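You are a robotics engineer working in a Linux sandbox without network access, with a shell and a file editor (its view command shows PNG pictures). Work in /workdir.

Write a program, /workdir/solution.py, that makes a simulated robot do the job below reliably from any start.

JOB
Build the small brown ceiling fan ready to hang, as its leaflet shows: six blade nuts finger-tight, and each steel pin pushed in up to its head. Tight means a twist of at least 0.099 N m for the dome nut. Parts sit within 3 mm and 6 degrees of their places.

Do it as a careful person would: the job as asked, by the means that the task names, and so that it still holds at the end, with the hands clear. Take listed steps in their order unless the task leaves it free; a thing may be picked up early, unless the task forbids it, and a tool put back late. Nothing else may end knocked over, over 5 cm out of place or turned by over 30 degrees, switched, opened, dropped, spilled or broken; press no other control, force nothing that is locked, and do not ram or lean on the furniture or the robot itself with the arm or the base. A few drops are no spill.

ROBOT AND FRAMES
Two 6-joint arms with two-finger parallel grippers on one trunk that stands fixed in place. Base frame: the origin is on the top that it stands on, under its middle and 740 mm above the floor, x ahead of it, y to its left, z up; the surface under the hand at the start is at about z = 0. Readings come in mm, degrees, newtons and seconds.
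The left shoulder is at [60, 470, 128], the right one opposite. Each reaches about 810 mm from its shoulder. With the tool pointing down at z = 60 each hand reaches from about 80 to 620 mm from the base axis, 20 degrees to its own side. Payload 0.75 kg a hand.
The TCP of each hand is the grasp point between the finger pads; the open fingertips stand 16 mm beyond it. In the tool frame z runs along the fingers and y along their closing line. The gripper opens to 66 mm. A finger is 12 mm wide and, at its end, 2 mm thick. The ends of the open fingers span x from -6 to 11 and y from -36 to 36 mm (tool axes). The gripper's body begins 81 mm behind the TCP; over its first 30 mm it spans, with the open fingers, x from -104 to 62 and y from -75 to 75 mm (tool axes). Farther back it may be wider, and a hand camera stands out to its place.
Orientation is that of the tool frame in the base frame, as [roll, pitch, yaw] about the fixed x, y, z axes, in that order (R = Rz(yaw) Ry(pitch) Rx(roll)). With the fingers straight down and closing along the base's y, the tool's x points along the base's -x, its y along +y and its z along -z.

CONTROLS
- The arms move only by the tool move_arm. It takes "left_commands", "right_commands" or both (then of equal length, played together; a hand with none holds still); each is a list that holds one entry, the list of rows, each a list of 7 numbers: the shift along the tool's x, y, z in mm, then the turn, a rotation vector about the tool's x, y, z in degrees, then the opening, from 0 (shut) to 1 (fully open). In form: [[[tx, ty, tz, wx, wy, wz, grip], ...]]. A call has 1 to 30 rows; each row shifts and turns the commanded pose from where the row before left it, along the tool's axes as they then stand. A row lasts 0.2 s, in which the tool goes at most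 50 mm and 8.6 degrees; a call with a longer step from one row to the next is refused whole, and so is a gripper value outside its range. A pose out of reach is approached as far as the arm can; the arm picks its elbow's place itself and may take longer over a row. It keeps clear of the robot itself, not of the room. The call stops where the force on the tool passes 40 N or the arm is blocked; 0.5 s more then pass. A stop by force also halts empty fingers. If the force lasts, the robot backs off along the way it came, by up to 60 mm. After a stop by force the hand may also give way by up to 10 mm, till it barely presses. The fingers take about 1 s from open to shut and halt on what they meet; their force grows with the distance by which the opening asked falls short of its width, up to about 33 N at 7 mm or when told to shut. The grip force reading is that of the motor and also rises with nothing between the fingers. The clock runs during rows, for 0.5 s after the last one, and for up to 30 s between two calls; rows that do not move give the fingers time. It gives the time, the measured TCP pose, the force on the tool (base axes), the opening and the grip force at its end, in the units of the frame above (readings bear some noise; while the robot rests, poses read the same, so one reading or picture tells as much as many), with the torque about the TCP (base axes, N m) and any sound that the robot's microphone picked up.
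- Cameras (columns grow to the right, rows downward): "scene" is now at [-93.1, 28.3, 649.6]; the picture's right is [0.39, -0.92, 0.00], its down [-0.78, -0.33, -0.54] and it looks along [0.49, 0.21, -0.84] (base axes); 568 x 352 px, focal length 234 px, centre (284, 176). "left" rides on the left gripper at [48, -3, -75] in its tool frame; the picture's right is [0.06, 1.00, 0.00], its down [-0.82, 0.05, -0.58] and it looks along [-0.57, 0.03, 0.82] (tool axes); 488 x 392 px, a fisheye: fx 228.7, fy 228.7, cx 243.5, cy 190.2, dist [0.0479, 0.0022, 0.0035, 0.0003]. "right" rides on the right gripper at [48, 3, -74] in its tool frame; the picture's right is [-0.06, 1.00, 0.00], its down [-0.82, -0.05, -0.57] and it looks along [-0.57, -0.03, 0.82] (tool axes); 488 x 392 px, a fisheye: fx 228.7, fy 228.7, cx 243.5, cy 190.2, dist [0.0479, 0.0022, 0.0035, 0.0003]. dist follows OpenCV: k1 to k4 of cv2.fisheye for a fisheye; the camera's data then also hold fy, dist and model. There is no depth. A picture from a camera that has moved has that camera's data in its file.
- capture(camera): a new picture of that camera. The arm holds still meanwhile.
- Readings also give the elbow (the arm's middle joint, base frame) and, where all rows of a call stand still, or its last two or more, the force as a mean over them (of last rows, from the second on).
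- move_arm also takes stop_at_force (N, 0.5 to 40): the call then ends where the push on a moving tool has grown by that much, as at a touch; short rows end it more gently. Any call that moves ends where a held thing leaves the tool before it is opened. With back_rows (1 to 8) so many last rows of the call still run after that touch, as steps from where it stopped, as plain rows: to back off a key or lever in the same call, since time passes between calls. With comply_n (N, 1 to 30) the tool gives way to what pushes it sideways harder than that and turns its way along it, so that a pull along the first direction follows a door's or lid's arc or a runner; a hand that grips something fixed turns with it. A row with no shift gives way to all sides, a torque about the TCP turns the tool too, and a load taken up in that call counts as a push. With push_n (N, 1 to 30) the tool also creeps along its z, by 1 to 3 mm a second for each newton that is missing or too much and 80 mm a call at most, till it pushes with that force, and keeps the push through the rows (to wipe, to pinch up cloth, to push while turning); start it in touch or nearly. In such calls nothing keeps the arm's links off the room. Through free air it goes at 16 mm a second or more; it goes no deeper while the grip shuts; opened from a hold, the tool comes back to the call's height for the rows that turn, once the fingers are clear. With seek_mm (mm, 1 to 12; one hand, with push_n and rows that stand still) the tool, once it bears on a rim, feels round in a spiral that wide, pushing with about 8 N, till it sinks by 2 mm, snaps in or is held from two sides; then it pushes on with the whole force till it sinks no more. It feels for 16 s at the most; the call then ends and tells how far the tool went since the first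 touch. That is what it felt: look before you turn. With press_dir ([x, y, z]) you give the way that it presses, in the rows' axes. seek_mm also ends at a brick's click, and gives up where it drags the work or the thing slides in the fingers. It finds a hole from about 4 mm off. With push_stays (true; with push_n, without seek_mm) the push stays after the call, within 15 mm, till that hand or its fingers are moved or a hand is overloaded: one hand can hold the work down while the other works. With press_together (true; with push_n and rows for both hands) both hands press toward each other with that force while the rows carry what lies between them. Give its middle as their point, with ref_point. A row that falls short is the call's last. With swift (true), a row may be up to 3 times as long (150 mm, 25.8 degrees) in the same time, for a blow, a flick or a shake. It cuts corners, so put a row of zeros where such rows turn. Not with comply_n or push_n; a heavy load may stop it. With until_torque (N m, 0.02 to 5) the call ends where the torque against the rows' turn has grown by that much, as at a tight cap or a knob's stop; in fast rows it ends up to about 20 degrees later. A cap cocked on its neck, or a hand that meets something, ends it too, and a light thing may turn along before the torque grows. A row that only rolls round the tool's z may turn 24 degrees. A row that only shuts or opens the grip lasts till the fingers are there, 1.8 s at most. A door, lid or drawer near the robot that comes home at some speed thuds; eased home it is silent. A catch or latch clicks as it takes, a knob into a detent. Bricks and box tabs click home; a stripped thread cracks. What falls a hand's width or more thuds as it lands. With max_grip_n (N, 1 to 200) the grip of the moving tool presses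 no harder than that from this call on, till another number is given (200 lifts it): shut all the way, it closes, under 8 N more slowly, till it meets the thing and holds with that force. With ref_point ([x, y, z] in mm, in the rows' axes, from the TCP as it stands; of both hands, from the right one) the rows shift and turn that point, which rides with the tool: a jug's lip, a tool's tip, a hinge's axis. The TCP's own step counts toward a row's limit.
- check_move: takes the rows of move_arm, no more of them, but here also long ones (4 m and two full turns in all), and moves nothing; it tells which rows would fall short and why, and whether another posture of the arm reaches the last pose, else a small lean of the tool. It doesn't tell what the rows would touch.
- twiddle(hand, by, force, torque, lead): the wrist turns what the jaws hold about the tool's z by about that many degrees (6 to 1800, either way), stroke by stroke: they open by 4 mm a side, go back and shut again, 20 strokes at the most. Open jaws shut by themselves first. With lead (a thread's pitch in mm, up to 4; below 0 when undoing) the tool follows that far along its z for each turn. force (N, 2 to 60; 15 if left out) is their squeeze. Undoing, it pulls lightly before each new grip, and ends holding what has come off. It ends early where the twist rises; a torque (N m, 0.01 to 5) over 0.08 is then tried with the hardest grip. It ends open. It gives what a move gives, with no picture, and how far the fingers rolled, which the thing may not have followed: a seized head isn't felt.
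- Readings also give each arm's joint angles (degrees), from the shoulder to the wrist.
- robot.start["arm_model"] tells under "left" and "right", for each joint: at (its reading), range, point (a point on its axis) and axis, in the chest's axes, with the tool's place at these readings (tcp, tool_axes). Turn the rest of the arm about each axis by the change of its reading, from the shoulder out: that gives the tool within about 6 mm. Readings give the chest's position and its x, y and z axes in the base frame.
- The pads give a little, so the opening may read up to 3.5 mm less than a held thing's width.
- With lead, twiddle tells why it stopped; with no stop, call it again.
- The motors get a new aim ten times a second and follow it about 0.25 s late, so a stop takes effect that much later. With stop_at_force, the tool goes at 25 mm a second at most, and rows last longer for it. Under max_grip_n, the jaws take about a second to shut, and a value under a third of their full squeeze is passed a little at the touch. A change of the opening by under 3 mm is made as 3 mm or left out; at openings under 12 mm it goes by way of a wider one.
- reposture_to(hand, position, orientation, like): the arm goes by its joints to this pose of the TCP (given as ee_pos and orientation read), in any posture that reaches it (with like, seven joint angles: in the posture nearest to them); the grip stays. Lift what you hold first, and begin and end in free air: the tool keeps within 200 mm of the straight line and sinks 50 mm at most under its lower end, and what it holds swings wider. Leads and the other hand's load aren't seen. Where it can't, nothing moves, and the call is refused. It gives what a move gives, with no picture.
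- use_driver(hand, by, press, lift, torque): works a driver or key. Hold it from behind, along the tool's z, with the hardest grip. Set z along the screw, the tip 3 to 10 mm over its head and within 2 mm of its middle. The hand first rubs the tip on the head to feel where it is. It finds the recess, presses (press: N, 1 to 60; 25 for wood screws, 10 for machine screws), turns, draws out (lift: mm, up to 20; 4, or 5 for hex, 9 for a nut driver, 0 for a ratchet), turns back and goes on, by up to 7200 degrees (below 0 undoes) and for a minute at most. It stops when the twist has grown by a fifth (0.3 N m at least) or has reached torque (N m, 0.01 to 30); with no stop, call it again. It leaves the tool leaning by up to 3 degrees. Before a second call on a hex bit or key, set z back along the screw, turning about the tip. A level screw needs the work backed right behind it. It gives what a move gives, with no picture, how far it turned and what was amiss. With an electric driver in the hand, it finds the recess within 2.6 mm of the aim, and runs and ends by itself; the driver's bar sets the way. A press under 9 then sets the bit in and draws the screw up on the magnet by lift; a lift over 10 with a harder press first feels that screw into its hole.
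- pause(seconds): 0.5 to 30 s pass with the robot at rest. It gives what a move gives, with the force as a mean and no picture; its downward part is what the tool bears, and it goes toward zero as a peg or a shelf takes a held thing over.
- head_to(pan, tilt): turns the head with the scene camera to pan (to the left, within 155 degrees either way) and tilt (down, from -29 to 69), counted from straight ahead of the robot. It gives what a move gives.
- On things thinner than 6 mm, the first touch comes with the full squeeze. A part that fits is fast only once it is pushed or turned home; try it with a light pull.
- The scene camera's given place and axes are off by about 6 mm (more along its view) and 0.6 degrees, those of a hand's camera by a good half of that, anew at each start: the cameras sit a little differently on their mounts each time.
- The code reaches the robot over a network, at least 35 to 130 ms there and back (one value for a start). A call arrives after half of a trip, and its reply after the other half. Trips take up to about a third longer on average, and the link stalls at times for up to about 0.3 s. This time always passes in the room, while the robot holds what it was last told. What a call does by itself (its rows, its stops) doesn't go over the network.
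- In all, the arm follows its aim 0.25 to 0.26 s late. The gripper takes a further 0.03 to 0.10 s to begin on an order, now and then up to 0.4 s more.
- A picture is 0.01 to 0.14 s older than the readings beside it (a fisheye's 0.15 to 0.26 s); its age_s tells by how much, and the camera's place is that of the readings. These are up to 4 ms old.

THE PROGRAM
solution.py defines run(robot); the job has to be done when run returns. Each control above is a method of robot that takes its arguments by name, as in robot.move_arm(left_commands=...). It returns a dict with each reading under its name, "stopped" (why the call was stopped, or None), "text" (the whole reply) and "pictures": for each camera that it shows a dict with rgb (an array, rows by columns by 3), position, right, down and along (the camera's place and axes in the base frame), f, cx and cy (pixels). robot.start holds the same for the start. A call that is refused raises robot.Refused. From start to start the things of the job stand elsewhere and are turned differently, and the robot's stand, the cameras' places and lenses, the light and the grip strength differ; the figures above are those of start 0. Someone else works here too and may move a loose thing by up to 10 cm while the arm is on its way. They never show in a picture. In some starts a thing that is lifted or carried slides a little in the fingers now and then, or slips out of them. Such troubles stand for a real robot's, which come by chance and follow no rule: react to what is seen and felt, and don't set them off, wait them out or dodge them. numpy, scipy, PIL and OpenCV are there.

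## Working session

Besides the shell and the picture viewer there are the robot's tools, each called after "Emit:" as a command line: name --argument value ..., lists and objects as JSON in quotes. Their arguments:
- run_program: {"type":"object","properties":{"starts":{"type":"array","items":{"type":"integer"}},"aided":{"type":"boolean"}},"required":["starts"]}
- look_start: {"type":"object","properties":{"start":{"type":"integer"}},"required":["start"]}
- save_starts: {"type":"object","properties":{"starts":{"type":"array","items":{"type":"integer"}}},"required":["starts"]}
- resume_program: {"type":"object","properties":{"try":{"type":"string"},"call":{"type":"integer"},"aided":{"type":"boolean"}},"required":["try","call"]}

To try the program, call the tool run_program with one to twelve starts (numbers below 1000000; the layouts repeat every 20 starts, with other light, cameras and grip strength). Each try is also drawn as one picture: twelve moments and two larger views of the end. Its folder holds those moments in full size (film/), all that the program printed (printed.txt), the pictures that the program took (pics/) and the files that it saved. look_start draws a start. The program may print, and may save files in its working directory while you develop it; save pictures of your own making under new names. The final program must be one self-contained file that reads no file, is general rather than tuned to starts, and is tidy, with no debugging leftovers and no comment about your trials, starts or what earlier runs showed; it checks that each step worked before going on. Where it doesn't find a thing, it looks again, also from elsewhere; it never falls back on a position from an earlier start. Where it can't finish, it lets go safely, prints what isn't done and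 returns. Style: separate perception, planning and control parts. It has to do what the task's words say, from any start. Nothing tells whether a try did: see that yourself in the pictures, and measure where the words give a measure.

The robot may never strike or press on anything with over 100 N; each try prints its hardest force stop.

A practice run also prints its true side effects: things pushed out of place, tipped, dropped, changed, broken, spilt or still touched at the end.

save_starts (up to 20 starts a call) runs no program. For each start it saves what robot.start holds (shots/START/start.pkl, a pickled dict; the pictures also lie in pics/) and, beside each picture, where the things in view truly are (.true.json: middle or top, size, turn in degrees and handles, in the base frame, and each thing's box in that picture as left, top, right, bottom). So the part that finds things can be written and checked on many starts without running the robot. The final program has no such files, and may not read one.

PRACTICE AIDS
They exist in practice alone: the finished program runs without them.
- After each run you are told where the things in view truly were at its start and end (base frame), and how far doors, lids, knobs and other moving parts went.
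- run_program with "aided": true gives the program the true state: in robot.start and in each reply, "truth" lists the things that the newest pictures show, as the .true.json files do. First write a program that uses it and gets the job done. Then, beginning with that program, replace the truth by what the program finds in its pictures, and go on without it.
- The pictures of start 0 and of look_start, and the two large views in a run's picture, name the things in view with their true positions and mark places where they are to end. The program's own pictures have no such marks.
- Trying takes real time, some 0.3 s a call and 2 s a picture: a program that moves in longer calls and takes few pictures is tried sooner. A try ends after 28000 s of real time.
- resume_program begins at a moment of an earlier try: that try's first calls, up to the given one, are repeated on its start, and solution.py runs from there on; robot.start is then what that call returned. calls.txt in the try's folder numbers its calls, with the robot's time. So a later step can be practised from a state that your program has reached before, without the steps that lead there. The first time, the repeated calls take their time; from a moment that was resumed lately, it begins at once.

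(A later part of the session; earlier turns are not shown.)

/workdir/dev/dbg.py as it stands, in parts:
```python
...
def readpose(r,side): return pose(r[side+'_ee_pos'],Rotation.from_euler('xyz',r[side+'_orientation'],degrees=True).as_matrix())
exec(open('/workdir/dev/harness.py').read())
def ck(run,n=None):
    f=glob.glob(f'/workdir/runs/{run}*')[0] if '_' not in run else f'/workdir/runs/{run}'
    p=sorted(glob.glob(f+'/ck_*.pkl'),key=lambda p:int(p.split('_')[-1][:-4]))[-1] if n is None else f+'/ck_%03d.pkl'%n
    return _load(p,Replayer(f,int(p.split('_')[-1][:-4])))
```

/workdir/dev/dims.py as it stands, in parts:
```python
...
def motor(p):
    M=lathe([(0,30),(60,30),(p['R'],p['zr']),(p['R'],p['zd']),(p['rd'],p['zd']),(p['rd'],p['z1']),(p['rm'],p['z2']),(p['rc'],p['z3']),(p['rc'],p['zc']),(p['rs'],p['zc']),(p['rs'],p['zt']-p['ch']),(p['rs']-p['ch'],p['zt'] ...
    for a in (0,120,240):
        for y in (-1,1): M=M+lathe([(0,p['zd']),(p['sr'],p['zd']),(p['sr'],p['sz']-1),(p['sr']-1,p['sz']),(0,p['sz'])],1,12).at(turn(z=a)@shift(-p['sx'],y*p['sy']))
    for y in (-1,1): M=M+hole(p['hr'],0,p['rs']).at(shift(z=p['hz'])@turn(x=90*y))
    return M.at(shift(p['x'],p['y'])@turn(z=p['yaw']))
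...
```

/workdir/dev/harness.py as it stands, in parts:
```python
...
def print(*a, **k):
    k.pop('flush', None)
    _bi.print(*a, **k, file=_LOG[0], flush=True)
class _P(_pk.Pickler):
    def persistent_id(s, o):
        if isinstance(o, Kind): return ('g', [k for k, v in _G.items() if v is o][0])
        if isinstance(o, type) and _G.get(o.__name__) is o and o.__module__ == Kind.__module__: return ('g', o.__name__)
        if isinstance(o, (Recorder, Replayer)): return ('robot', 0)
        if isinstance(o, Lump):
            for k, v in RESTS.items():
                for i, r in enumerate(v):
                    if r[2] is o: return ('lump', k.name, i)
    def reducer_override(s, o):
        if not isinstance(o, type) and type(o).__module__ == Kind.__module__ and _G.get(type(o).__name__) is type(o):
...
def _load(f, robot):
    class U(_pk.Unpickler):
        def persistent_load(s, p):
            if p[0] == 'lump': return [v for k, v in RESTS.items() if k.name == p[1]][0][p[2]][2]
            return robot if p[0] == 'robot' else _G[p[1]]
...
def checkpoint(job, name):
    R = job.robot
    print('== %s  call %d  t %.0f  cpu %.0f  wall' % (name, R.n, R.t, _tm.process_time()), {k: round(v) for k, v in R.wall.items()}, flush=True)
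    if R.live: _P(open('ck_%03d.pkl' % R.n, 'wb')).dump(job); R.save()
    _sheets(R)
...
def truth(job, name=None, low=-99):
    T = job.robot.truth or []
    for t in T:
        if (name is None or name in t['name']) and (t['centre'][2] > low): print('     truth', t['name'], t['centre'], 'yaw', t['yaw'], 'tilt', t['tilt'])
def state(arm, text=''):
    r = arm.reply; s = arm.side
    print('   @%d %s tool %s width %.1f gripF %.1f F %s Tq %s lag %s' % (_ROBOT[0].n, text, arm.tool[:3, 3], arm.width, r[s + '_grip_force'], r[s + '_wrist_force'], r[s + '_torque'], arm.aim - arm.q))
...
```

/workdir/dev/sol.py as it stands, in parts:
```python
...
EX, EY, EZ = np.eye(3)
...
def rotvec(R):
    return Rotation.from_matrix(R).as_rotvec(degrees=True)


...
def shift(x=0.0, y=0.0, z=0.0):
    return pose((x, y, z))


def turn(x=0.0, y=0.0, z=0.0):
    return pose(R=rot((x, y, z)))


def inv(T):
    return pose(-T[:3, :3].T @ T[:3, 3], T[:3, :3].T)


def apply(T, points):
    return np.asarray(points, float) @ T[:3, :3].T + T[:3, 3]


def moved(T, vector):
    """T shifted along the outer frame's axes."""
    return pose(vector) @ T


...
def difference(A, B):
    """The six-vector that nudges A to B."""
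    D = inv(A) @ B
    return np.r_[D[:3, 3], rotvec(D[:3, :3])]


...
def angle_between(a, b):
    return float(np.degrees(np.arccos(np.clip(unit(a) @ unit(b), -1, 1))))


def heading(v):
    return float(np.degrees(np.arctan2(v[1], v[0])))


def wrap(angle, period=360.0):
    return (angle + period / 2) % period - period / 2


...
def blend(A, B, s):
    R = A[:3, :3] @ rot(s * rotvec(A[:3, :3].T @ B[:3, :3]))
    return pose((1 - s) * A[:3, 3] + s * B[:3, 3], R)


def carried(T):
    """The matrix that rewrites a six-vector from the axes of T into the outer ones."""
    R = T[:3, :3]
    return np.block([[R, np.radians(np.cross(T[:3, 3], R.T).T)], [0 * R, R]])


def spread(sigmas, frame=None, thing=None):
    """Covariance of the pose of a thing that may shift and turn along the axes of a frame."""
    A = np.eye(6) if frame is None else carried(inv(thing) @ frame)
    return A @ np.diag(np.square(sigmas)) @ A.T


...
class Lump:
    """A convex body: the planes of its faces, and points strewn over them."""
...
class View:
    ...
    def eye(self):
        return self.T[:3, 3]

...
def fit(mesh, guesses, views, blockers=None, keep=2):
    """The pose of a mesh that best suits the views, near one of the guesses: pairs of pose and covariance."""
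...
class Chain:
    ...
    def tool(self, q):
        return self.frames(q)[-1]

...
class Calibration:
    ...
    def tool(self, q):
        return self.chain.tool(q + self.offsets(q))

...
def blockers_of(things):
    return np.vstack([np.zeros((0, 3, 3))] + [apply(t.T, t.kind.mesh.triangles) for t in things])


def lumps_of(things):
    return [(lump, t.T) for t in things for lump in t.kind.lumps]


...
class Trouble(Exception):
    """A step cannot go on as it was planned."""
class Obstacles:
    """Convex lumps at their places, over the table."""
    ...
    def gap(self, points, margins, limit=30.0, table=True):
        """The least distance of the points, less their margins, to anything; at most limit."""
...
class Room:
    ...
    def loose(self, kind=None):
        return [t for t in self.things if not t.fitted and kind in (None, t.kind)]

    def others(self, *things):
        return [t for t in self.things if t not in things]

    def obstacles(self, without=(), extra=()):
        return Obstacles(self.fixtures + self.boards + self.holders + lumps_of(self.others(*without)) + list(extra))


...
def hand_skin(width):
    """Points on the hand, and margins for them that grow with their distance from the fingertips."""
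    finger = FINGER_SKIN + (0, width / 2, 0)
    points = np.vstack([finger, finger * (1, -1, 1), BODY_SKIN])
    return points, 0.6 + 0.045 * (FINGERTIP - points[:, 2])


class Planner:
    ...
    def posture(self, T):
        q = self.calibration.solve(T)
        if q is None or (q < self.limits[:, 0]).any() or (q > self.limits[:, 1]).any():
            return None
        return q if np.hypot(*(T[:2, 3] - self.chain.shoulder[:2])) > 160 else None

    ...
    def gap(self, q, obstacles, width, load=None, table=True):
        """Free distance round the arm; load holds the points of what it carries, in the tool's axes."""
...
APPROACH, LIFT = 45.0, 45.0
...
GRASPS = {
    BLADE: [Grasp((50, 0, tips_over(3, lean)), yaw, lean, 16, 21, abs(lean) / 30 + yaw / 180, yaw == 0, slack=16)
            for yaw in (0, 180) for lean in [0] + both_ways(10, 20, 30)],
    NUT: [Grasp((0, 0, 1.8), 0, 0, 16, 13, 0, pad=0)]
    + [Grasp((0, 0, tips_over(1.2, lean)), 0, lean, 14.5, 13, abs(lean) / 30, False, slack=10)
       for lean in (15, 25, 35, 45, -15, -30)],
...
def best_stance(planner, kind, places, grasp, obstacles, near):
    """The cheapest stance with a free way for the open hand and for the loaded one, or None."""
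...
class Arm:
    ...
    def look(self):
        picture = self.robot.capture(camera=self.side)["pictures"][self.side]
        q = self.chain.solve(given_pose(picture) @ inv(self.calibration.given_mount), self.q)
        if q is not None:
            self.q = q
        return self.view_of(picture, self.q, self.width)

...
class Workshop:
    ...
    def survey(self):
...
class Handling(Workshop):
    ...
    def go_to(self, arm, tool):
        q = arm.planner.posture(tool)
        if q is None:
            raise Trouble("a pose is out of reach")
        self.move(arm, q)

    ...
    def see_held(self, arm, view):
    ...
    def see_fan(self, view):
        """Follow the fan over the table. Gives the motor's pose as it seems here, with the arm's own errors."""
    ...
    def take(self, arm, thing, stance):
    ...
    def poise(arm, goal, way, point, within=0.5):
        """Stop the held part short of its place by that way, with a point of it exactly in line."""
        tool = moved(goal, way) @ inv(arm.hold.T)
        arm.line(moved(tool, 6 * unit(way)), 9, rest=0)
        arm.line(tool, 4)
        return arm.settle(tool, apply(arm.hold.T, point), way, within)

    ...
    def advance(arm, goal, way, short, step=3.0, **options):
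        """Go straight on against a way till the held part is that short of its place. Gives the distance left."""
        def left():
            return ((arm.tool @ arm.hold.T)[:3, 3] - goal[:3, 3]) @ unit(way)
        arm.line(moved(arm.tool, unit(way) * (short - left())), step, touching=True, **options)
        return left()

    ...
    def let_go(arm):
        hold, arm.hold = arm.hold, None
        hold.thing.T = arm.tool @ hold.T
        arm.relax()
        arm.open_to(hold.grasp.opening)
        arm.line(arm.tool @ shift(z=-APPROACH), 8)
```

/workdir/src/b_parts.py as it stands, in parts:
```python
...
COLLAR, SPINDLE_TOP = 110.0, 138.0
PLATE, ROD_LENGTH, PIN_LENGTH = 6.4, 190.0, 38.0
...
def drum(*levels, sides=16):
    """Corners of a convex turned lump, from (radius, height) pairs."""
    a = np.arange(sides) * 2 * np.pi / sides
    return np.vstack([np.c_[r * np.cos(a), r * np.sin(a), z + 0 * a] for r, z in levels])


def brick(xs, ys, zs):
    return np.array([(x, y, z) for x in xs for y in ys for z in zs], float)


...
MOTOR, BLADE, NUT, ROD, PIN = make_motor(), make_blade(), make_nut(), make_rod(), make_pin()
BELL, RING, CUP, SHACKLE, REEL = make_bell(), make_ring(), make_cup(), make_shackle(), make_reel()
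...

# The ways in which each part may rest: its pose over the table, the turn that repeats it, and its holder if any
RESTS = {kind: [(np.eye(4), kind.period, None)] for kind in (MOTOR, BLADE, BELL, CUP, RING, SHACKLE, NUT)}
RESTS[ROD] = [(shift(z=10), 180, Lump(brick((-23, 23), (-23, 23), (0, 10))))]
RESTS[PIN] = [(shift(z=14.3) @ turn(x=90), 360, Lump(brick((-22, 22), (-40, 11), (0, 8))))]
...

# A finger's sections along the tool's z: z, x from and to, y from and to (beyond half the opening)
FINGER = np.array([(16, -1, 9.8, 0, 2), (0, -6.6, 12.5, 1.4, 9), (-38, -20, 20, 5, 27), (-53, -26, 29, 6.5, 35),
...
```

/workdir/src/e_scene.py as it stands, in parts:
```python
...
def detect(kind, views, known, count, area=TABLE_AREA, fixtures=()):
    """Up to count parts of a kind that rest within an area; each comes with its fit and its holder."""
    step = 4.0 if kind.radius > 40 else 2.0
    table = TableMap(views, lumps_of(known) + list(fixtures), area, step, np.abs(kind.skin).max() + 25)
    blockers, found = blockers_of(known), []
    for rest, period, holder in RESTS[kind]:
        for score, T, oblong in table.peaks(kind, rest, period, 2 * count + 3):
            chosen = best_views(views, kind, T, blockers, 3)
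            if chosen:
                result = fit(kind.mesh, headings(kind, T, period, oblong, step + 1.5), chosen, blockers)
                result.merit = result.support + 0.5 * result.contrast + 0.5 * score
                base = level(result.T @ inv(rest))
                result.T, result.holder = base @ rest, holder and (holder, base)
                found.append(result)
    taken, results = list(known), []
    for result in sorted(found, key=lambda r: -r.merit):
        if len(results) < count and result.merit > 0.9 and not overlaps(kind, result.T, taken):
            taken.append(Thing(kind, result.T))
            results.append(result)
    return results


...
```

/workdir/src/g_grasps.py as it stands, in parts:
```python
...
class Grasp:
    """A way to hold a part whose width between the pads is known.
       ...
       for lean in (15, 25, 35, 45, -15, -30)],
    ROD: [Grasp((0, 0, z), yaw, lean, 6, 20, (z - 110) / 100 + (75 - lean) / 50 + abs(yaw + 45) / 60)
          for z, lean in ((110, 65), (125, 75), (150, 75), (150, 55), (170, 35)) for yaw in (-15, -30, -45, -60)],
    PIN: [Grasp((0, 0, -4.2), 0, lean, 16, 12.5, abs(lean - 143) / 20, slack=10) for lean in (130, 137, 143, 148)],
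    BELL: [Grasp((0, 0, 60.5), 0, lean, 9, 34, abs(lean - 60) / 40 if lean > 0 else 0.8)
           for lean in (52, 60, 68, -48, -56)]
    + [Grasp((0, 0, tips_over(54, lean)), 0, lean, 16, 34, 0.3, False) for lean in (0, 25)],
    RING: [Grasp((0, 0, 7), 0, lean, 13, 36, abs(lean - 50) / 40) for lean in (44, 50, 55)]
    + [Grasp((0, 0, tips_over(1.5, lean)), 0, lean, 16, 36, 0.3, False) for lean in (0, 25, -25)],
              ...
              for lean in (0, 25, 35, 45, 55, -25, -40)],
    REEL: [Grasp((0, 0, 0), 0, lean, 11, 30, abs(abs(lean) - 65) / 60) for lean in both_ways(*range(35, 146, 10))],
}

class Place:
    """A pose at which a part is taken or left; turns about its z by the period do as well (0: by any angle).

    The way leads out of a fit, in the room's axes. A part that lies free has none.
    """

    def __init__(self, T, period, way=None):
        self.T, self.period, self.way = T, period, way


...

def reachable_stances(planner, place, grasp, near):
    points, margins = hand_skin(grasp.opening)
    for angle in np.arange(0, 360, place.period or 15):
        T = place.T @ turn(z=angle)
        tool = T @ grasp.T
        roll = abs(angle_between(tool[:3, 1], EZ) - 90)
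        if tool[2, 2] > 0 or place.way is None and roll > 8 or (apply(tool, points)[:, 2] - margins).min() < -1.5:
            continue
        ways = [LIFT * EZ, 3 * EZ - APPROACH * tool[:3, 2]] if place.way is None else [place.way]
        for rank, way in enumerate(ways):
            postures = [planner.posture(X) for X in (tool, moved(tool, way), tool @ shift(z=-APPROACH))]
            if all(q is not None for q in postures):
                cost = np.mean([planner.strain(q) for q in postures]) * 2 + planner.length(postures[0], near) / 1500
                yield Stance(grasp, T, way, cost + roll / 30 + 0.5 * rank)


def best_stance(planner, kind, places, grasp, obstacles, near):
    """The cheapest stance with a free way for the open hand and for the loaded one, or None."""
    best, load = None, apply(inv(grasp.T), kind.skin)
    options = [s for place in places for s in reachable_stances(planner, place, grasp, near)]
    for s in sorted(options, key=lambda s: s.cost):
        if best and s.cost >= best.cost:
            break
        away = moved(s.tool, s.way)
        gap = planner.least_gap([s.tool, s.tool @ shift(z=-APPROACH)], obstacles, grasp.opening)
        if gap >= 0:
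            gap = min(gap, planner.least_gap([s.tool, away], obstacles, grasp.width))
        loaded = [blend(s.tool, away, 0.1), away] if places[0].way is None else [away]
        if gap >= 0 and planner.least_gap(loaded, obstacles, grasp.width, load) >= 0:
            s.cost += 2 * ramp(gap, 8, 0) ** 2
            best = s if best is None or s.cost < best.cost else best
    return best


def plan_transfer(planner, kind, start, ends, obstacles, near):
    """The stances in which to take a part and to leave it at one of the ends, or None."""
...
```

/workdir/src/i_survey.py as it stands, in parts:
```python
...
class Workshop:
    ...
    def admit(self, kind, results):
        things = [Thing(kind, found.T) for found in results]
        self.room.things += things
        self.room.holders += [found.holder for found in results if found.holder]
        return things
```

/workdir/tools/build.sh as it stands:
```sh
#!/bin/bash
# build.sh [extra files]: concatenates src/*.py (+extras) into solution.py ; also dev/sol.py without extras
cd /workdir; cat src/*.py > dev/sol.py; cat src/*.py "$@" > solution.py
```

View /workdir/start0/pics/000_scene.png

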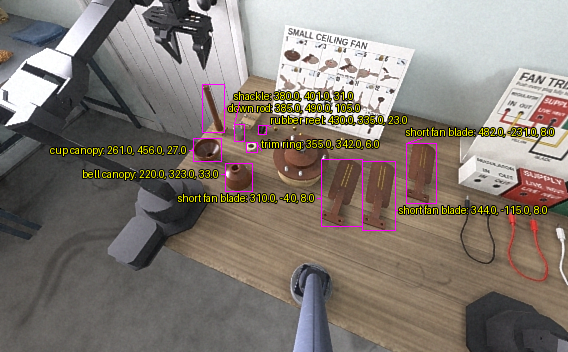

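```bash
cd /workdir; python - <<'P'
import re
s=open('src/g_grasps.py').read()
a=s.index("    ROD: [Grasp"); b=s.index("    BELL: [Grasp")
s=s[:a]+'''    ROD: [Grasp((0, 0, z), yaw, lean, 6, width, (z - 26) / 60 + abs(lean - 60) / 40 + abs(yaw + 75) / 60)
          for z, width in ((26, 28), (58, 20)) for lean in (52, 60, 68) for yaw in (-45, -60, -75)],
    PIN: [Grasp((1.5, 0, -5), 0, lean, 16, 12.5, abs(lean - 126) / 20, slack=10) for lean in (119, 126, 133)],
'''+s[b:]
s=s.replace("RING: [Grasp((0, 0, 7), 0, lean, 13, 36, abs(lean - 50) / 40) for lean in (44, 50, 55)]","RING: [Grasp((0, 0, 8), 0, lean, 13, 36, abs(lean - 54) / 40) for lean in (44, 50, 54, 57)]")
open('src/g_grasps.py','w').write(s)
s=open('src/b_parts.py').read()
s=s.replace("RESTS[ROD] = [(shift(z=10), 180, Lump(brick((-23, 23), (-23, 23), (0, 10))))]","RESTS[ROD] = [(shift(z=10), 180, Lump(np.vstack([brick((-23, 23), (-23, 23), (0, 10)), drum((7, 38), sides=4)])))]")
open('src/b_parts.py','w').write(s)
P
cat > dev/x2.py <<'P'
class Joint:
    def __init__(self, kind, host, seat, period, way, depth, tip, play):
        self.kind, self.host, self.seat, self.period, self.way, self.depth, self.tip, self.play = kind, host, seat, period, way, depth, np.array(tip, float), play
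def pin_joint(host, z): return Joint(PIN, host, shift(0, 14, z) @ turn(x=90), 0, EY, PIN_LENGTH, (0, 0, PIN_LENGTH), spread([.3,.3,1,1,1,.1]))
def sleeve(kind, z, bore): return Joint(kind, ROD, shift(z=z), 0, EZ, ROD_LENGTH - z, (0, 0, bore), spread([.7,.7,.3,1,1,.1]))
SOCKET = spread([.3,.3,.2,.8,.8,4], shift(z=14), np.eye(4))
JOINTS = [Joint(ROD, MOTOR, shift(z=COLLAR), 180, EZ, 28, (0,0,0), SOCKET), pin_joint(ROD, 15), sleeve(BELL, -13, 49), sleeve(RING, 53, 0), sleeve(CUP, 65, 0),
          Joint(SHACKLE, ROD, shift(z=162), 180, EZ, 28, (0,0,0), SOCKET), pin_joint(SHACKLE, 15),
          Joint(REEL, SHACKLE, shift(z=50) @ turn(x=90), 0, EZ, 26, (0,0,0), spread([.4,.4,.7,1,1,.1])), pin_joint(SHACKLE, 50)]
NAME={ROD:'rod',PIN:'pin',BELL:'bell',RING:'ring',CUP:'cup',SHACKLE:'shackle',REEL:'reel'}
class Job(Handling):
    def see_host(self, host, view):
        T = self.see_fan(view)
        if host is self.motor: return T
        guess = T @ inv(self.motor.T) @ host.T
        C = host.play + spread([0.5] * 3 + [0.12] * 3, view.T, guess)
        found = fit(host.kind.mesh, [(guess, C)], [view], blockers_of(self.room.others(host)))
        return found.T if found.support > 0.45 else guess
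    def mount(self, joint):
        arm, kind = self.left, joint.kind
        host = [t for t in self.room.things if t.fitted and t.kind is joint.host][0]
        for t in self.room.loose(kind):
            plan = plan_transfer(arm.planner, kind, Place(t.T, kind.period), [Place(host.T @ joint.seat, joint.period, (joint.depth + 16) * joint.way)], self.room.obstacles([t]), arm.q)
            if plan: break
        else: raise Trouble('no plan for ' + kind.name)
        a, b = plan
        print('plan',kind.name,'lean',angle_between(a.tool[:3,2],-EZ),angle_between(b.tool[:3,2],-EZ),'heading',heading(a.tool[:3,2]),heading(b.tool[:3,2]),'point',a.grasp.point,'costs',a.cost,b.cost, 'q', arm.planner.posture(b.tool))
        seat = inv(host.T) @ b.T
        self.take(arm, t, a); state(arm, 'taken'); print('in hand', difference(inv(a.grasp.T), arm.hold.T)); truth(self, NAME[kind]); print('     mine', t.middle)
        checkpoint(self, kind.name + ' taken')
        way = host.T[:3, :3] @ joint.way
        def see():
            view = arm.look(); self.see_held(arm, view)
            goal = self.see_host(host, view) @ seat
            miss = apply(t.T, joint.tip) - apply(goal, joint.tip)
            print('   miss', miss, 'turn', rotvec(t.T[:3,:3] @ goal[:3,:3].T), 'mine', t.middle); truth(self, NAME[kind], 90); truth(self, 'motor'); 
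            if host is not self.motor: truth(self, NAME[host.kind], 90)
            return goal, miss
        self.go_to(arm, moved(host.T @ seat, (joint.depth + 16) * way) @ inv(arm.hold.T))
        goal, miss = see()
        for _ in range(3):
            self.poise(arm, goal, (joint.depth + 4) * way, joint.tip)
            goal, miss = see()
            if np.linalg.norm(miss - way * (miss @ way)) < 1.1: break
        checkpoint(self, kind.name + ' poised')
        d = joint.depth - joint.tip[2] * (kind is BELL)
        for short in ((d - 7, d - 18, 8, -1) if kind is PIN else (d - 7, -1)):
            print('advance', short, self.advance(arm, goal, way, short, 3 if short < 0 and d < 50 or kind is PIN else 6)); state(arm); goal, miss = see()
            if miss @ way > short + 4.5: raise Trouble('stuck')
        checkpoint(self, kind.name + ' in')
        self.let_go(arm); t.fitted = True; t.T = host.T @ joint.seat
        A = carried(inv(joint.seat)); t.play = joint.play + (A @ host.play @ A.T if host is not self.motor else 0)
        view = arm.look(); H = self.see_host(host, view)
        f = fit(kind.mesh, [(H @ joint.seat, joint.play + spread([0,0,3,0,0,0]))], [view], blockers_of(self.room.others(t))); print('seated', difference(H @ joint.seat, f.T)); truth(self, None, 90); truth(self, 'motor')
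        checkpoint(self, kind.name + ' on')
def experiment(R, job):
    if job is None:
        job = Job(R); job.survey(); job.step = 0
        for t in job.room.things: print(t.kind.name, t.middle)
        checkpoint(job, 'surveyed')
    while job.step < len(JOINTS):
        job.step += 1
        job.mount(JOINTS[job.step - 1])
P
cat > dev/t_plan.py <<'P'
exec(open('/workdir/dev/dbg.py').read()); exec(open('/workdir/dev/x2.py').read())
for s in (2,3,7,8):
    job=ck('019_start%d'%s); arm=job.left; hosts={MOTOR:job.motor}
    for j in JOINTS:
        t0=time.time(); host=hosts[j.host]; plan=None
        for t in job.room.loose(j.kind):
            plan=plan_transfer(arm.planner,j.kind,Place(t.T,j.kind.period),[Place(host.T@j.seat,j.period,(j.depth+16)*j.way)],job.room.obstacles([t]),arm.q)
            if plan: break
        if plan:
            a,b=plan; print(s,j.kind.name,'lean %.0f %.0f heading %.0f %.0f'%(angle_between(a.tool[:3,2],-EZ),angle_between(b.tool[:3,2],-EZ),heading(a.tool[:3,2]),heading(b.tool[:3,2])),a.grasp.point,'cost %.1f %.1f %.1f'%(a.grasp.cost,a.cost,b.cost),arm.planner.posture(b.tool).round(),'%.1fs'%(time.time()-t0))
        else: print(s,j.kind.name,'NO PLAN',t.T[:3,3])
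        t.fitted=True; t.T=host.T@j.seat; hosts[j.kind]=t
P
python dev/t_plan.py
```

```text
2 rod NO PLAN [387.16 486.25  10.  ]
2 pin lean 43 43 heading -89 -90 (1.5, 0, -5) cost 0.3 2.3 1.4 [-30.  -0. 120. -50.  50.  93.] 0.4s
2 bell canopy lean 60 60 heading 30 -0 (0, 0, 60.5) cost 0.0 0.6 1.0 [ -73.    4.  118.   72.   62. -110.] 1.6s
2 trim ring NO PLAN [318.17 294.24   0.  ]
2 cup canopy lean 55 55 heading 90 -15 (np.int64(8), -42, 44) cost 0.2 0.6 0.3 [-72.  -2. 109.  59.  54. -83.] 0.9s
2 shackle lean 25 25 heading -5 -0 (0, 0, 50) cost 0.2 0.6 0.6 [-59.   6.  66.  22.  95. -53.] 0.1s
2 pin lean 36 36 heading -87 -90 (1.5, 0, -5) cost 0.0 2.1 1.6 [-33.  -5.  90. -30.  77.  62.] 0.3s
2 reel NO PLAN [429.9  331.52  23.  ]
2 pin lean 36 36 heading -87 -90 (1.5, 0, -5) cost 0.0 2.1 2.1 [-33.  -4.  82. -29.  83.  58.] 0.3s
3 rod NO PLAN [387.02 486.95  10.  ]
3 pin lean 43 43 heading -91 -90 (1.5, 0, -5) cost 0.3 2.4 1.5 [-30.  -1. 120. -50.  50.  90.] 0.3s
3 bell canopy lean 60 60 heading 30 -0 (0, 0, 60.5) cost 0.0 0.7 1.0 [ -73.    4.  118.   71.   62. -114.] 1.6s
3 trim ring lean 44 44 heading -150 -120 (0, 0, 8) cost 0.2 1.4 1.6 [-29.  10.  96. -44.  79. 101.] 0.7s
3 cup canopy lean 55 55 heading 60 -15 (np.int64(8), -42, 44) cost 0.2 0.4 0.2 [-72.  -2. 109.  59.  54. -86.] 0.9s
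3 shackle lean 25 25 heading 14 -0 (0, 0, 50) cost 0.2 0.6 0.6 [-59.   6.  67.  22.  95. -56.] 0.1s
3 pin lean 36 36 heading -88 -90 (1.5, 0, -5) cost 0.0 2.1 1.6 [-33.  -5.  90. -30.  77.  58.] 0.3s
3 reel NO PLAN [429.94 332.04  23.  ]
3 pin lean 36 36 heading -89 -90 (1.5, 0, -5) cost 0.0 2.1 2.1 [-33.  -4.  82. -29.  83.  54.] 0.3s
7 rod NO PLAN [386.04 478.83  10.  ]
7 pin lean 43 43 heading -89 -91 (1.5, 0, -5) cost 0.3 2.3 1.4 [-32.  -0. 119. -45.  49.  95.] 0.3s
7 bell canopy lean 60 60 heading 60 -1 (0, 0, 60.5) cost 0.0 0.6 0.9 [ -75.    5.  117.   76.   62. -108.] 1.5s
7 trim ring lean 44 44 heading -90 -106 (0, 0, 8) cost 0.2 0.8 1.6 [-32.   4. 105. -41.  66.  97.] 0.5s
7 cup canopy lean 55 55 heading 105 -16 (np.int64(8), -42, 44) cost 0.2 0.5 0.3 [-74.  -1. 108.  64.  54. -80.] 0.8s
7 shackle lean 25 25 heading -6 -1 (0, 0, 50) cost 0.2 1.0 0.6 [-61.   7.  66.  27.  95. -51.] 0.0s
7 pin lean 36 36 heading -90 -91 (1.5, 0, -5) cost 0.0 2.0 1.6 [-35.  -5.  89. -25.  76.  63.] 0.3s
7 reel NO PLAN [427.58 322.3   23.  ]
7 pin lean 36 36 heading -89 -91 (1.5, 0, -5) cost 0.0 2.1 2.1 [-35.  -4.  81. -24.  82.  60.] 0.3s
8 rod NO PLAN [383.01 494.11  10.  ]
8 pin lean 43 43 heading -88 -90 (1.5, 0, -5) cost 0.3 2.3 1.5 [-30.  -1. 120. -52.  49.  90.] 0.3s
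8 bell canopy lean 60 60 heading -150 -90 (0, 0, 60.5) cost 0.0 0.7 1.0 [-27.  -1. 124. -76.  52. 109.] 1.4s
8 trim ring lean 44 44 heading -135 -120 (0, 0, 8) cost 0.2 1.8 1.6 [-29.  10.  97. -46.  78. 101.] 0.8s
8 cup canopy lean 55 55 heading 90 -15 (np.int64(8), -42, 44) cost 0.2 0.6 0.3 [-72.  -3. 109.  58.  53. -87.] 0.8s
8 shackle lean 25 25 heading -20 0 (0, 0, 50) cost 0.2 1.1 0.6 [-59.   5.  68.  21.  93. -57.] 0.0s
8 pin lean 36 36 heading -89 -90 (1.5, 0, -5) cost 0.0 2.0 1.6 [-33.  -6.  91. -31.  75.  58.] 0.3s
8 reel NO PLAN [429.37 339.37  23.  ]
8 pin lean 36 36 heading -90 -90 (1.5, 0, -5) cost 0.0 2.1 2.1 [-33.  -5.  83. -30.  81.  54.] 0.3s
```

```bash
cd /workdir; cat > dev/why.py <<'P'
def culprit(planner,room,tool,width,without,load=None):
    q=planner.posture(tool)
    if q is None: return 'unreach'
    out=[]
    items=[('fix',[p]) for p in room.fixtures]+[('board',[p]) for p in room.boards]+[('holder',[p]) for p in room.holders]+[(t.kind.name,lumps_of([t])) for t in room.others(*without)]
    for n,l in items:
        g=planner.gap(q,Obstacles(l),width,load,table=False)
        if g<0: out.append('%s %.1f'%(n,g))
    return ','.join(out) or 'ok'
def why(planner,room,t,place,grasps=None):
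    for g in grasps or GRASPS[t.kind]:
        pts,m=hand_skin(g.opening); load=apply(inv(g.T),t.kind.skin); res=[]
        for a in np.arange(0,360,place.period or 45):
            T=place.T@turn(z=a); tool=T@g.T
            if tool[2,2]>0 or place.way is None and abs(angle_between(tool[:3,1],EZ)-90)>8: continue
            way=LIFT*EZ if place.way is None else place.way
            low=(apply(tool,pts)[:,2]-m).min()
            res.append('h%.0f: '%heading(tool[:3,2])+('table %.1f'%low if low<-1.5 else '|'.join([culprit(planner,room,tool,g.opening,[t]),culprit(planner,room,tool@shift(z=-APPROACH),g.opening,[t]),culprit(planner,room,moved(tool,0.1*way),g.width,[t],load if place.way is None else None),culprit(planner,room,moved(tool,way),g.width,[t],load)])))
        print(t.kind.name,g.point,'lean %.0f'%angle_between(g.T[:3,2],-EZ),res)
P
cat > dev/t_plan2.py <<'P'
exec(open('/workdir/dev/dbg.py').read()); exec(open('/workdir/dev/x2.py').read()); exec(open('/workdir/dev/why.py').read())
job=ck('019_start2'); arm=job.left; room=job.room; P=arm.planner
rod=room.loose(ROD)[0]; print(heading(rod.T[:3,0]))
why(P,room,rod,Place(rod.T,180),GRASPS[ROD][3:6]+GRASPS[ROD][12:15]); why(P,room,rod,Place(job.motor.T@shift(z=110),180,44*EZ),GRASPS[ROD][3:6])
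rod.T=job.motor.T@shift(z=110)
b=room.loose(BELL)[0]; b.T=job.motor.T@shift(z=97)
r=room.loose(RING)[0]; why(P,room,r,Place(r.T,0),GRASPS[RING][:4]); why(P,room,r,Place(job.motor.T@shift(z=163),0,153*EZ),GRASPS[RING][:4])
s=room.loose(SHACKLE)[0]; s.T=job.motor.T@shift(z=272)
r=room.loose(REEL)[0]; why(P,room,r,Place(r.T,0),GRASPS[REEL][:6]); why(P,room,r,Place(s.T@shift(z=50)@turn(x=90),0,42*EZ),GRASPS[REEL][:6])
P
python dev/t_plan2.py
```

```text
59.588042775704366
rod (0, 0, 26) lean 60 ['h15: unreach|unreach|unreach|unreach', 'h-165: unreach|unreach|unreach|unreach']
rod (0, 0, 26) lean 60 ['h-0: unreach|unreach|unreach|unreach', 'h180: unreach|unreach|unreach|unreach']
rod (0, 0, 26) lean 60 ['h-15: unreach|unreach|unreach|unreach', 'h165: fix -2.9|unreach|fix -3.2,holder -14.5|unreach']
rod (0, 0, 58) lean 60 ['h15: unreach|unreach|unreach|unreach', 'h-165: unreach|unreach|unreach|unreach']
rod (0, 0, 58) lean 60 ['h-0: unreach|unreach|unreach|unreach', 'h180: unreach|unreach|unreach|unreach']
rod (0, 0, 58) lean 60 ['h-15: unreach|unreach|unreach|unreach', 'h165: unreach|unreach|unreach|unreach']
rod (0, 0, 26) lean 60 ['h-45: unreach|unreach|unreach|unreach', 'h135: unreach|unreach|unreach|unreach']
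rod (0, 0, 26) lean 60 ['h-60: ok|ok|ok|ok', 'h120: unreach|unreach|unreach|unreach']
rod (0, 0, 26) lean 60 ['h-75: ok|ok|ok|ok', 'h105: unreach|unreach|unreach|unreach']
trim ring (0, 0, 8) lean 44 ['h-0: unreach|unreach|unreach|ok', 'h45: motor -19.4,bell canopy -6.9|motor -9.0,bell canopy -4.7|motor -14.9,bell canopy -5.7|bell canopy -3.0', 'h90: motor -33.7,rod -45.1,bell canopy -51.2|motor -15.8,rod -28.1,bell canopy -27.7|motor -29.2,rod -45.1,bell canopy -46.7|motor -11.6,rod -45.1,bell canopy -13.5', 'h135: unreach|unreach|unreach|unreach', 'h180: motor -5.1,shackle -1.4|ok|motor -1.9|ok', 'h-135: shackle -9.1|ok|shackle -8.9|ok', 'h-90: shackle -7.3|ok|shackle -2.4|ok', 'h-45: unreach|unreach|unreach|unreach']
trim ring (0, 0, 8) lean 50 ['h-0: unreach|unreach|unreach|unreach', 'h45: motor -23.5,bell canopy -6.9|motor -9.1,bell canopy -5.6|motor -17.7,bell canopy -5.7|motor -1.5,bell canopy -6.4', 'h90: motor -37.9,rod -44.3,bell canopy -50.7|motor -18.2,rod -20.6,bell canopy -24.8|motor -37.7,rod -44.3,bell canopy -47.3|motor -15.0,rod -40.4,bell canopy -28.8', 'h135: unreach|unreach|unreach|unreach', 'h180: motor -3.5,reel -1.3,shackle -9.5|ok|reel -0.5,shackle -5.0|ok', 'h-135: shackle -11.4|ok|shackle -12.9|ok', 'h-90: shackle -9.5|ok|shackle -5.0|ok', 'h-45: unreach|unreach|unreach|unreach']
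trim ring (0, 0, 8) lean 54 ['h-0: unreach|unreach|unreach|unreach', 'h45: motor -24.1,bell canopy -2.9|motor -13.3,bell canopy -6.4|motor -18.4,bell canopy -7.4|motor -5.0,bell canopy -6.6', 'h90: motor -33.3,rod -37.4,bell canopy -56.8|motor -25.8,rod -15.3,bell canopy -25.0|motor -35.9,rod -37.4,bell canopy -53.3|motor -16.5,rod -33.4,bell canopy -33.7', 'h135: unreach|unreach|unreach|unreach', 'h180: holder -3.3,motor -4.1,reel -1.3,shackle -8.2|ok|reel -1.3,shackle -8.2|ok', 'h-135: shackle -15.1|shackle -3.2|shackle -14.5|shackle -1.5', 'h-90: shackle -13.6|ok|shackle -10.6|ok', 'h-45: unreach|unreach|unreach|unreach']
trim ring (0, 0, 8) lean 57 ['h-0: unreach|unreach|unreach|unreach', 'h45: motor -26.1|motor -18.2,bell canopy -6.9|motor -21.6,bell canopy -3.1|motor -7.7,bell canopy -8.4', 'h90: motor -36.4,rod -32.3,bell canopy -54.1|motor -33.4,rod -20.2,bell canopy -29.9|motor -31.9,rod -32.2,bell canopy -52.9|motor -17.8,rod -28.1,bell canopy -34.9', 'h135: unreach|unreach|unreach|unreach', 'h180: holder -6.5,motor -3.8,reel -1.3,shackle -6.1|fix -3.4|holder -4.4,reel -1.3,shackle -6.1|ok', 'h-135: shackle -12.8|shackle -1.6|shackle -13.9|shackle -6.4', 'h-90: cup canopy -0.5,shackle -9.2|cup canopy -3.2|shackle -13.7|ok', 'h-45: unreach|unreach|unreach|unreach']
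trim ring (0, 0, 8) lean 44 ['h-0: ok|ok|ok|ok', 'h45: ok|ok|ok|unreach', 'h90: unreach|unreach|unreach|unreach', 'h135: unreach|unreach|unreach|unreach', 'h180: unreach|unreach|unreach|unreach', 'h-135: ok|ok|ok|ok', 'h-90: ok|ok|ok|ok', 'h-45: ok|ok|ok|ok']
trim ring (0, 0, 8) lean 50 ['h-0: ok|ok|ok|ok', 'h45: ok|ok|ok|ok', 'h90: unreach|unreach|unreach|unreach', 'h135: unreach|unreach|unreach|unreach', 'h180: unreach|unreach|unreach|unreach', 'h-135: ok|ok|ok|ok', 'h-90: ok|ok|ok|ok', 'h-45: ok|ok|ok|ok']
trim ring (0, 0, 8) lean 54 ['h-0: ok|ok|ok|ok', 'h45: ok|ok|ok|ok', 'h90: unreach|unreach|unreach|unreach', 'h135: unreach|unreach|unreach|unreach', 'h180: unreach|unreach|unreach|unreach', 'h-135: ok|ok|ok|ok', 'h-90: ok|ok|ok|ok', 'h-45: unreach|ok|ok|ok']
trim ring (0, 0, 8) lean 57 ['h-0: ok|ok|ok|ok', 'h45: ok|ok|ok|ok', 'h90: unreach|unreach|unreach|unreach', 'h135: unreach|unreach|unreach|unreach', 'h180: unreach|unreach|unreach|unreach', 'h-135: ok|ok|ok|ok', 'h-90: ok|ok|ok|ok', 'h-45: unreach|ok|unreach|ok']
reel (0, 0, 0) lean 35 ['h89: table -10.3']
reel (0, 0, 0) lean 35 ['h89: motor -1.7,bell canopy -2.9|motor -10.8,rod -14.1,bell canopy -5.9,shackle -7.1|holder -0.5,bell canopy -1.8|ok']
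reel (0, 0, 0) lean 45 ['h89: motor -13.4|motor -12.3,rod -1.9,shackle -5.8|holder -0.5,motor -13.4|motor -10.4']
reel (0, 0, 0) lean 45 ['h89: ok|motor -0.1,shackle -1.6|holder -0.5|ok']
reel (0, 0, 0) lean 55 ['h89: motor -10.6|ok|holder -0.5,motor -11.7|ok']
reel (0, 0, 0) lean 55 ['h89: ok|ok|holder -0.5|ok']
reel (0, 0, 0) lean 35 ['h55: unreach|unreach|unreach|unreach', 'h125: unreach|unreach|unreach|unreach', 'h116: unreach|unreach|unreach|unreach', 'h90: unreach|unreach|unreach|unreach', 'h63: unreach|unreach|unreach|unreach']
reel (0, 0, 0) lean 35 ['h125: unreach|unreach|unreach|unreach', 'h116: unreach|unreach|unreach|unreach', 'h90: unreach|unreach|unreach|unreach', 'h63: unreach|unreach|unreach|unreach', 'h55: unreach|unreach|unreach|unreach']
reel (0, 0, 0) lean 45 ['h45: rod -6.1,shackle -7.2|unreach|unreach|unreach', 'h135: unreach|unreach|unreach|unreach', 'h125: unreach|unreach|unreach|unreach', 'h90: unreach|unreach|unreach|unreach', 'h54: unreach|unreach|unreach|unreach']
reel (0, 0, 0) lean 45 ['h135: unreach|unreach|unreach|unreach', 'h125: unreach|unreach|unreach|unreach', 'h90: unreach|unreach|unreach|unreach', 'h54: unreach|unreach|unreach|unreach', 'h45: unreach|unreach|unreach|unreach']
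reel (0, 0, 0) lean 55 ['h35: rod -6.2,shackle -7.2|ok|shackle -6.9|ok', 'h145: unreach|unreach|unreach|unreach', 'h135: unreach|unreach|unreach|unreach', 'h90: unreach|unreach|unreach|unreach', 'h44: shackle -3.2|unreach|shackle -5.3|unreach']
reel (0, 0, 0) lean 55 ['h145: unreach|unreach|unreach|unreach', 'h135: unreach|unreach|unreach|unreach', 'h90: unreach|unreach|unreach|unreach', 'h44: shackle -3.2|unreach|shackle -5.7|unreach', 'h35: rod -6.1,shackle -7.2|unreach|shackle -7.3|unreach']
```

```bash
cd /workdir; python - <<'P'
s=open('src/g_grasps.py').read()
a=s.index("    ROD: [Grasp"); b=s.index("    PIN: [Grasp")
s=s[:a]+'''    ROD: [Grasp((0, 0, 26), yaw, lean, 6, 28, abs(lean - 60) / 40 + abs(wrap(yaw - 90, 180)) / 90)
          for lean in (50, 60) for yaw in range(-90, 90, 15)],
'''+s[b:]
a=s.index("    REEL: [Grasp"); b=s.index("}\n\n\nclass Place")
s=s[:a]+'''    REEL: [Grasp((0, 0, 0), 0, lean, 11, 30, abs(lean - 55) / 80) for lean in (45, 55, 62, -45, -55)],
'''+s[b:]
s=s.replace('''def reachable_stances(planner, place, grasp, near):
    points, margins = hand_skin(grasp.opening)
    for angle in np.arange(0, 360, place.period or 15):
        T = place.T @ turn(z=angle)
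''','''def reachable_stances(planner, kind, place, grasp, near):
    points, margins = hand_skin(grasp.opening)
    for flip, angle in itertools.product((0, 180) if kind is REEL else (0,), np.arange(0, 360, place.period or 15)):
        T = place.T @ turn(x=flip) @ turn(z=angle)
''').replace("reachable_stances(planner, place, grasp, near)]","reachable_stances(planner, kind, place, grasp, near)]").replace("blend(s.tool, away, 0.1)","blend(s.tool, away, 0.2)")
s=s.replace("        loaded = [blend(s.tool, away, 0.2), away] if places[0].way is None else [away]","        loaded = [blend(s.tool, away, 0.2), away] if places[0].way is None and kind is not ROD else [away]")
open('src/g_grasps.py','w').write(s)
P
python dev/t_plan.py | grep -v "pin\|cup\|bell"
```

```text
2 rod NO PLAN [387.16 486.25  10.  ]
2 trim ring NO PLAN [318.17 294.24   0.  ]
2 shackle lean 25 25 heading -5 -0 (0, 0, 50) cost 0.2 0.6 0.6 [-59.   6.  66.  22.  95. -53.] 0.1s
2 reel lean 28 28 heading -91 -90 (0, 0, 0) cost 0.1 1.2 2.0 [ -38.    1.   74.  -21.   88. -128.] 0.3s
3 rod NO PLAN [387.02 486.95  10.  ]
3 trim ring lean 44 44 heading -150 -120 (0, 0, 8) cost 0.2 1.4 1.6 [-29.  10.  96. -44.  79. 101.] 0.6s
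3 shackle lean 25 25 heading 14 -0 (0, 0, 50) cost 0.2 0.6 0.6 [-59.   6.  67.  22.  95. -56.] 0.1s
3 reel lean 28 28 heading -91 -90 (0, 0, 0) cost 0.1 1.2 2.0 [ -39.    1.   74.  -21.   88. -132.] 0.3s
7 rod NO PLAN [386.04 478.83  10.  ]
7 trim ring lean 44 44 heading -90 -106 (0, 0, 8) cost 0.2 0.8 1.6 [-32.   4. 105. -41.  66.  97.] 0.5s
7 shackle lean 25 25 heading -6 -1 (0, 0, 50) cost 0.2 1.0 0.6 [-61.   7.  66.  27.  95. -51.] 0.0s
7 reel lean 28 28 heading -92 -91 (0, 0, 0) cost 0.1 1.2 2.0 [ -41.    2.   74.  -16.   87. -127.] 0.4s
8 rod NO PLAN [383.01 494.11  10.  ]
8 trim ring lean 44 44 heading -135 -120 (0, 0, 8) cost 0.2 1.8 1.6 [-29.  10.  97. -46.  78. 101.] 0.9s
8 shackle lean 25 25 heading -20 0 (0, 0, 50) cost 0.2 1.1 0.6 [-59.   5.  68.  21.  93. -57.] 0.0s
8 reel lean 28 28 heading -90 -90 (0, 0, 0) cost 0.1 1.2 2.0 [ -38.   -0.   75.  -22.   86. -132.] 0.3s
```

```bash
cd /workdir; cat > dev/t_plan2.py <<'P'
exec(open('/workdir/dev/dbg.py').read()); exec(open('/workdir/dev/x2.py').read()); exec(open('/workdir/dev/why.py').read())
job=ck('019_start2'); arm=job.left; room=job.room; P=arm.planner
rod=room.loose(ROD)[0]; print(heading(rod.T[:3,0]), P.limits)
for z,lean in ((26,60),(26,50),(26,40),(58,50),(58,60),(100,50),(100,65),(170,0),(170,20)):
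  print(z,lean)
  for name,T,way in (('start',shift(*rod.T[:3,3]),45),('end',job.motor.T@shift(z=110),44)):
    out=[]
    for h in range(-180,180,15):
        g=Grasp((0,0,z),h,lean,6,28,0); tool=T@g.T
        r=[culprit(P,room,X,g.opening,[rod]) for X in (tool,tool@shift(z=-45),moved(tool,way*EZ))]
        if 'unreach' not in r: out.append('%d%s'%(h,'' if set(r)=={'ok'} else '(%s)'%[x for x in r if x!='ok'][0]))
    print('   ',name,' '.join(out))
P
python dev/t_plan2.py
```

```text
59.588042775704366 [[-169.  169.]
 [ -98.   64.]
 [  24.  150.]
 [-169.  169.]
 [  14.  120.]
 [-169.  169.]]
26 60
    start -135(fix -2.9) -120 -105 -90 -75 -60 -45 45(shackle -2.2) 60(shackle -4.9) 75(shackle -7.7) 90(shackle -13.2) 105(shackle -14.0) 120(shackle -3.9) 135(shackle -4.9)
    end -150 -135 -120 -105 -90 -75 -60 -30 -15 0 15 30 45 60
26 50
    start -150 -135 -120 -105 -90 -75 -60 -45 45(shackle -0.2) 60 75(shackle -6.8) 90(shackle -11.9) 105(shackle -8.4) 120 135(shackle -0.1) 150 165
    end -165 -150 -135 -120 -105 -90 -75 -60 -30 -15 0 15 30 45 60
26 40
    start -150 -135 -120 -105 -90 -75 -60 -45 -30 30 45 60 75(shackle -2.8) 90(shackle -0.3) 105(shackle -2.8) 120 135 150 165
    end -165 -150 -135 -120 -105 -90 -75 -60 -45 -30 -15 0 15 30 45 60 75
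58 50
    start -150 -135 -120 -105 -90 -75 -60 -45 -30 45 60 75 90 105 120 135 150
    end -150 -135 -120 -105 -90 -75 -60 -45 -30 -15 0 15 30 45 60
58 60
    start -120 -105 -90 -75 -60 -45 45 60 75(shackle -6.1) 90(shackle -1.1) 105(shackle -6.1) 120 135
    end -150 -135 -120 -105 -90 -75 -60 -30 -15 0 15 30 45
100 50
    start -135 -120 -105 -90 -75 -60 -45 -30 -15 30 45 60 75 90 105 120 135
    end -150 -135 -120 -105 -90 -75 -60 -45 -30 -15 0 15 30 45
100 65
    start -105 -90 -75 -60 -45 45 60 75 90 105 120
    end -135 -120 -105 -90 -75 -60 -30 -15 0 15 30 45
170 0
    start -150 -135 -120 -105 -90 -75 -60 -45 -30 -15 0 15 30 45 60 75 90 105 120 135 150 165
    end -180 -165 -150 -135 -120 -105 -90 -75 -60 -45 -30 -15 0 15 30 45 60 75 90 105 120 150 165
170 20
    start -150 -135 -120 -105 -90 -75 -60 -45 -30 -15 0 15 30 45 60 75 90 105 120 135 150 165
    end -135 -120 -105 -90 -75 -60 -45 -30 -15 0 15 30
```

```bash
cd /workdir; cat > dev/t_plan2.py <<'P'
exec(open('/workdir/dev/dbg.py').read()); exec(open('/workdir/dev/x2.py').read()); exec(open('/workdir/dev/why.py').read())
job=ck('019_start2'); arm=job.left; room=job.room; P=arm.planner
rod=room.loose(ROD)[0]
why(P,room,rod,Place(rod.T,180),GRASPS[ROD][6:10]); why(P,room,rod,Place(job.motor.T@shift(z=110),180,44*EZ),GRASPS[ROD][6:10])
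ob=room.obstacles([rod])
for g in GRASPS[ROD][6:10]: print(best_stance(P,ROD,[Place(rod.T,180)],g,ob,arm.q),best_stance(P,ROD,[Place(job.motor.T@shift(z=110),180,44*EZ)],g,ob,arm.q))
print(JOINTS[0].depth, JOINTS[0].way)
P
python dev/t_plan2.py
```

```text
rod (0, 0, 26) lean 50 ['h60: ok|ok|holder -14.5|ok', 'h-120: ok|ok|holder -14.5|ok']
rod (0, 0, 26) lean 50 ['h75: shackle -6.1|ok|holder -14.5,shackle -6.1|ok', 'h-105: ok|ok|holder -14.5|ok']
rod (0, 0, 26) lean 50 ['h90: shackle -11.1|ok|holder -14.5,shackle -9.2|ok', 'h-90: ok|ok|holder -14.5|ok']
rod (0, 0, 26) lean 50 ['h105: shackle -8.4|ok|holder -14.5,shackle -12.9|ok', 'h-75: ok|ok|holder -14.5|ok']
rod (0, 0, 26) lean 50 ['h-0: ok|ok|ok|ok', 'h180: unreach|unreach|unreach|unreach']
rod (0, 0, 26) lean 50 ['h15: ok|ok|ok|ok', 'h-165: ok|ok|ok|ok']
rod (0, 0, 26) lean 50 ['h30: ok|ok|ok|ok', 'h-150: ok|ok|ok|ok']
rod (0, 0, 26) lean 50 ['h45: ok|ok|ok|ok', 'h-135: ok|ok|ok|ok']
None <__main__.Stance object at 0x7fd86eb2afd0>
None <__main__.Stance object at 0x7fd86e8a4c50>
None <__main__.Stance object at 0x7fd86eb965d0>
None <__main__.Stance object at 0x7fd86e73aad0>
28 [0. 0. 1.]
```

```bash
cd /workdir; python - <<'P'
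s=open('src/b_parts.py').read()
a=s.index("# The ways in which each part may rest"); b=s.index("# A finger's sections")
s=s[:a]+'''# The ways in which each part may rest: its pose over the table, the turn that repeats it, and the lumps of its holder
RESTS = {kind: [(np.eye(4), kind.period, [])] for kind in (MOTOR, BLADE, BELL, CUP, RING, SHACKLE, NUT)}
RESTS[ROD] = [(shift(z=10), 180, [Lump(brick((-23, 23), (-23, 23), (0, 10))), Lump(drum((7, 10), (7, 38)))])]
RESTS[PIN] = [(shift(z=14.3) @ turn(x=90), 360, [Lump(brick((-22, 22), (-40, 11), (0, 8)))])]
RESTS[REEL] = [(shift(z=23) @ turn(x=90), 180, [Lump(brick((-19, 19), (-16, 16), (0, 13)))]), (shift(z=9.5), 0, [])]

'''+s[b:]
open('src/b_parts.py','w').write(s)
s=open('src/e_scene.py').read()
s=s.replace("result.T, result.holder = base @ rest, holder and (holder, base)","result.T, result.holder = base @ rest, [(lump, base) for lump in holder]")
open('src/e_scene.py','w').write(s)
s=open('src/i_survey.py').read()
s=s.replace("self.room.holders += [found.holder for found in results if found.holder]","self.room.holders += [lump for found in results for lump in found.holder]")
open('src/i_survey.py','w').write(s)
s=open('dev/harness.py').read()
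s=s.replace('''        if isinstance(o, Lump):
            for k, v in RESTS.items():
                for i, r in enumerate(v):
                    if r[2] is o: return ('lump', k.name, i)
''','').replace("[0][p[2]][2]","[0][p[2]][2][0]")
open('dev/harness.py','w').write(s)
P
python dev/t_plan.py | grep "rod"; tools/build.sh dev/harness.py dev/x2.py
```

```text
2 rod lean 60 60 heading -60 -120 (0, 0, 26) cost 0.3 0.7 0.4 [-25.  17. 104. -61.  80. 122.] 0.4s
3 rod lean 60 60 heading -91 -90 (0, 0, 26) cost 0.0 0.6 0.4 [-28.   3. 125. -78.  52. 115.] 0.2s
7 rod lean 50 50 heading -68 -151 (0, 0, 26) cost 0.9 0.5 0.8 [-33.  29.  80. -37.  99. 127.] 0.4s
8 rod lean 60 60 heading -73 -120 (0, 0, 26) cost 0.3 0.5 0.4 [-25.  16. 105. -62.  78. 119.] 0.3s
```

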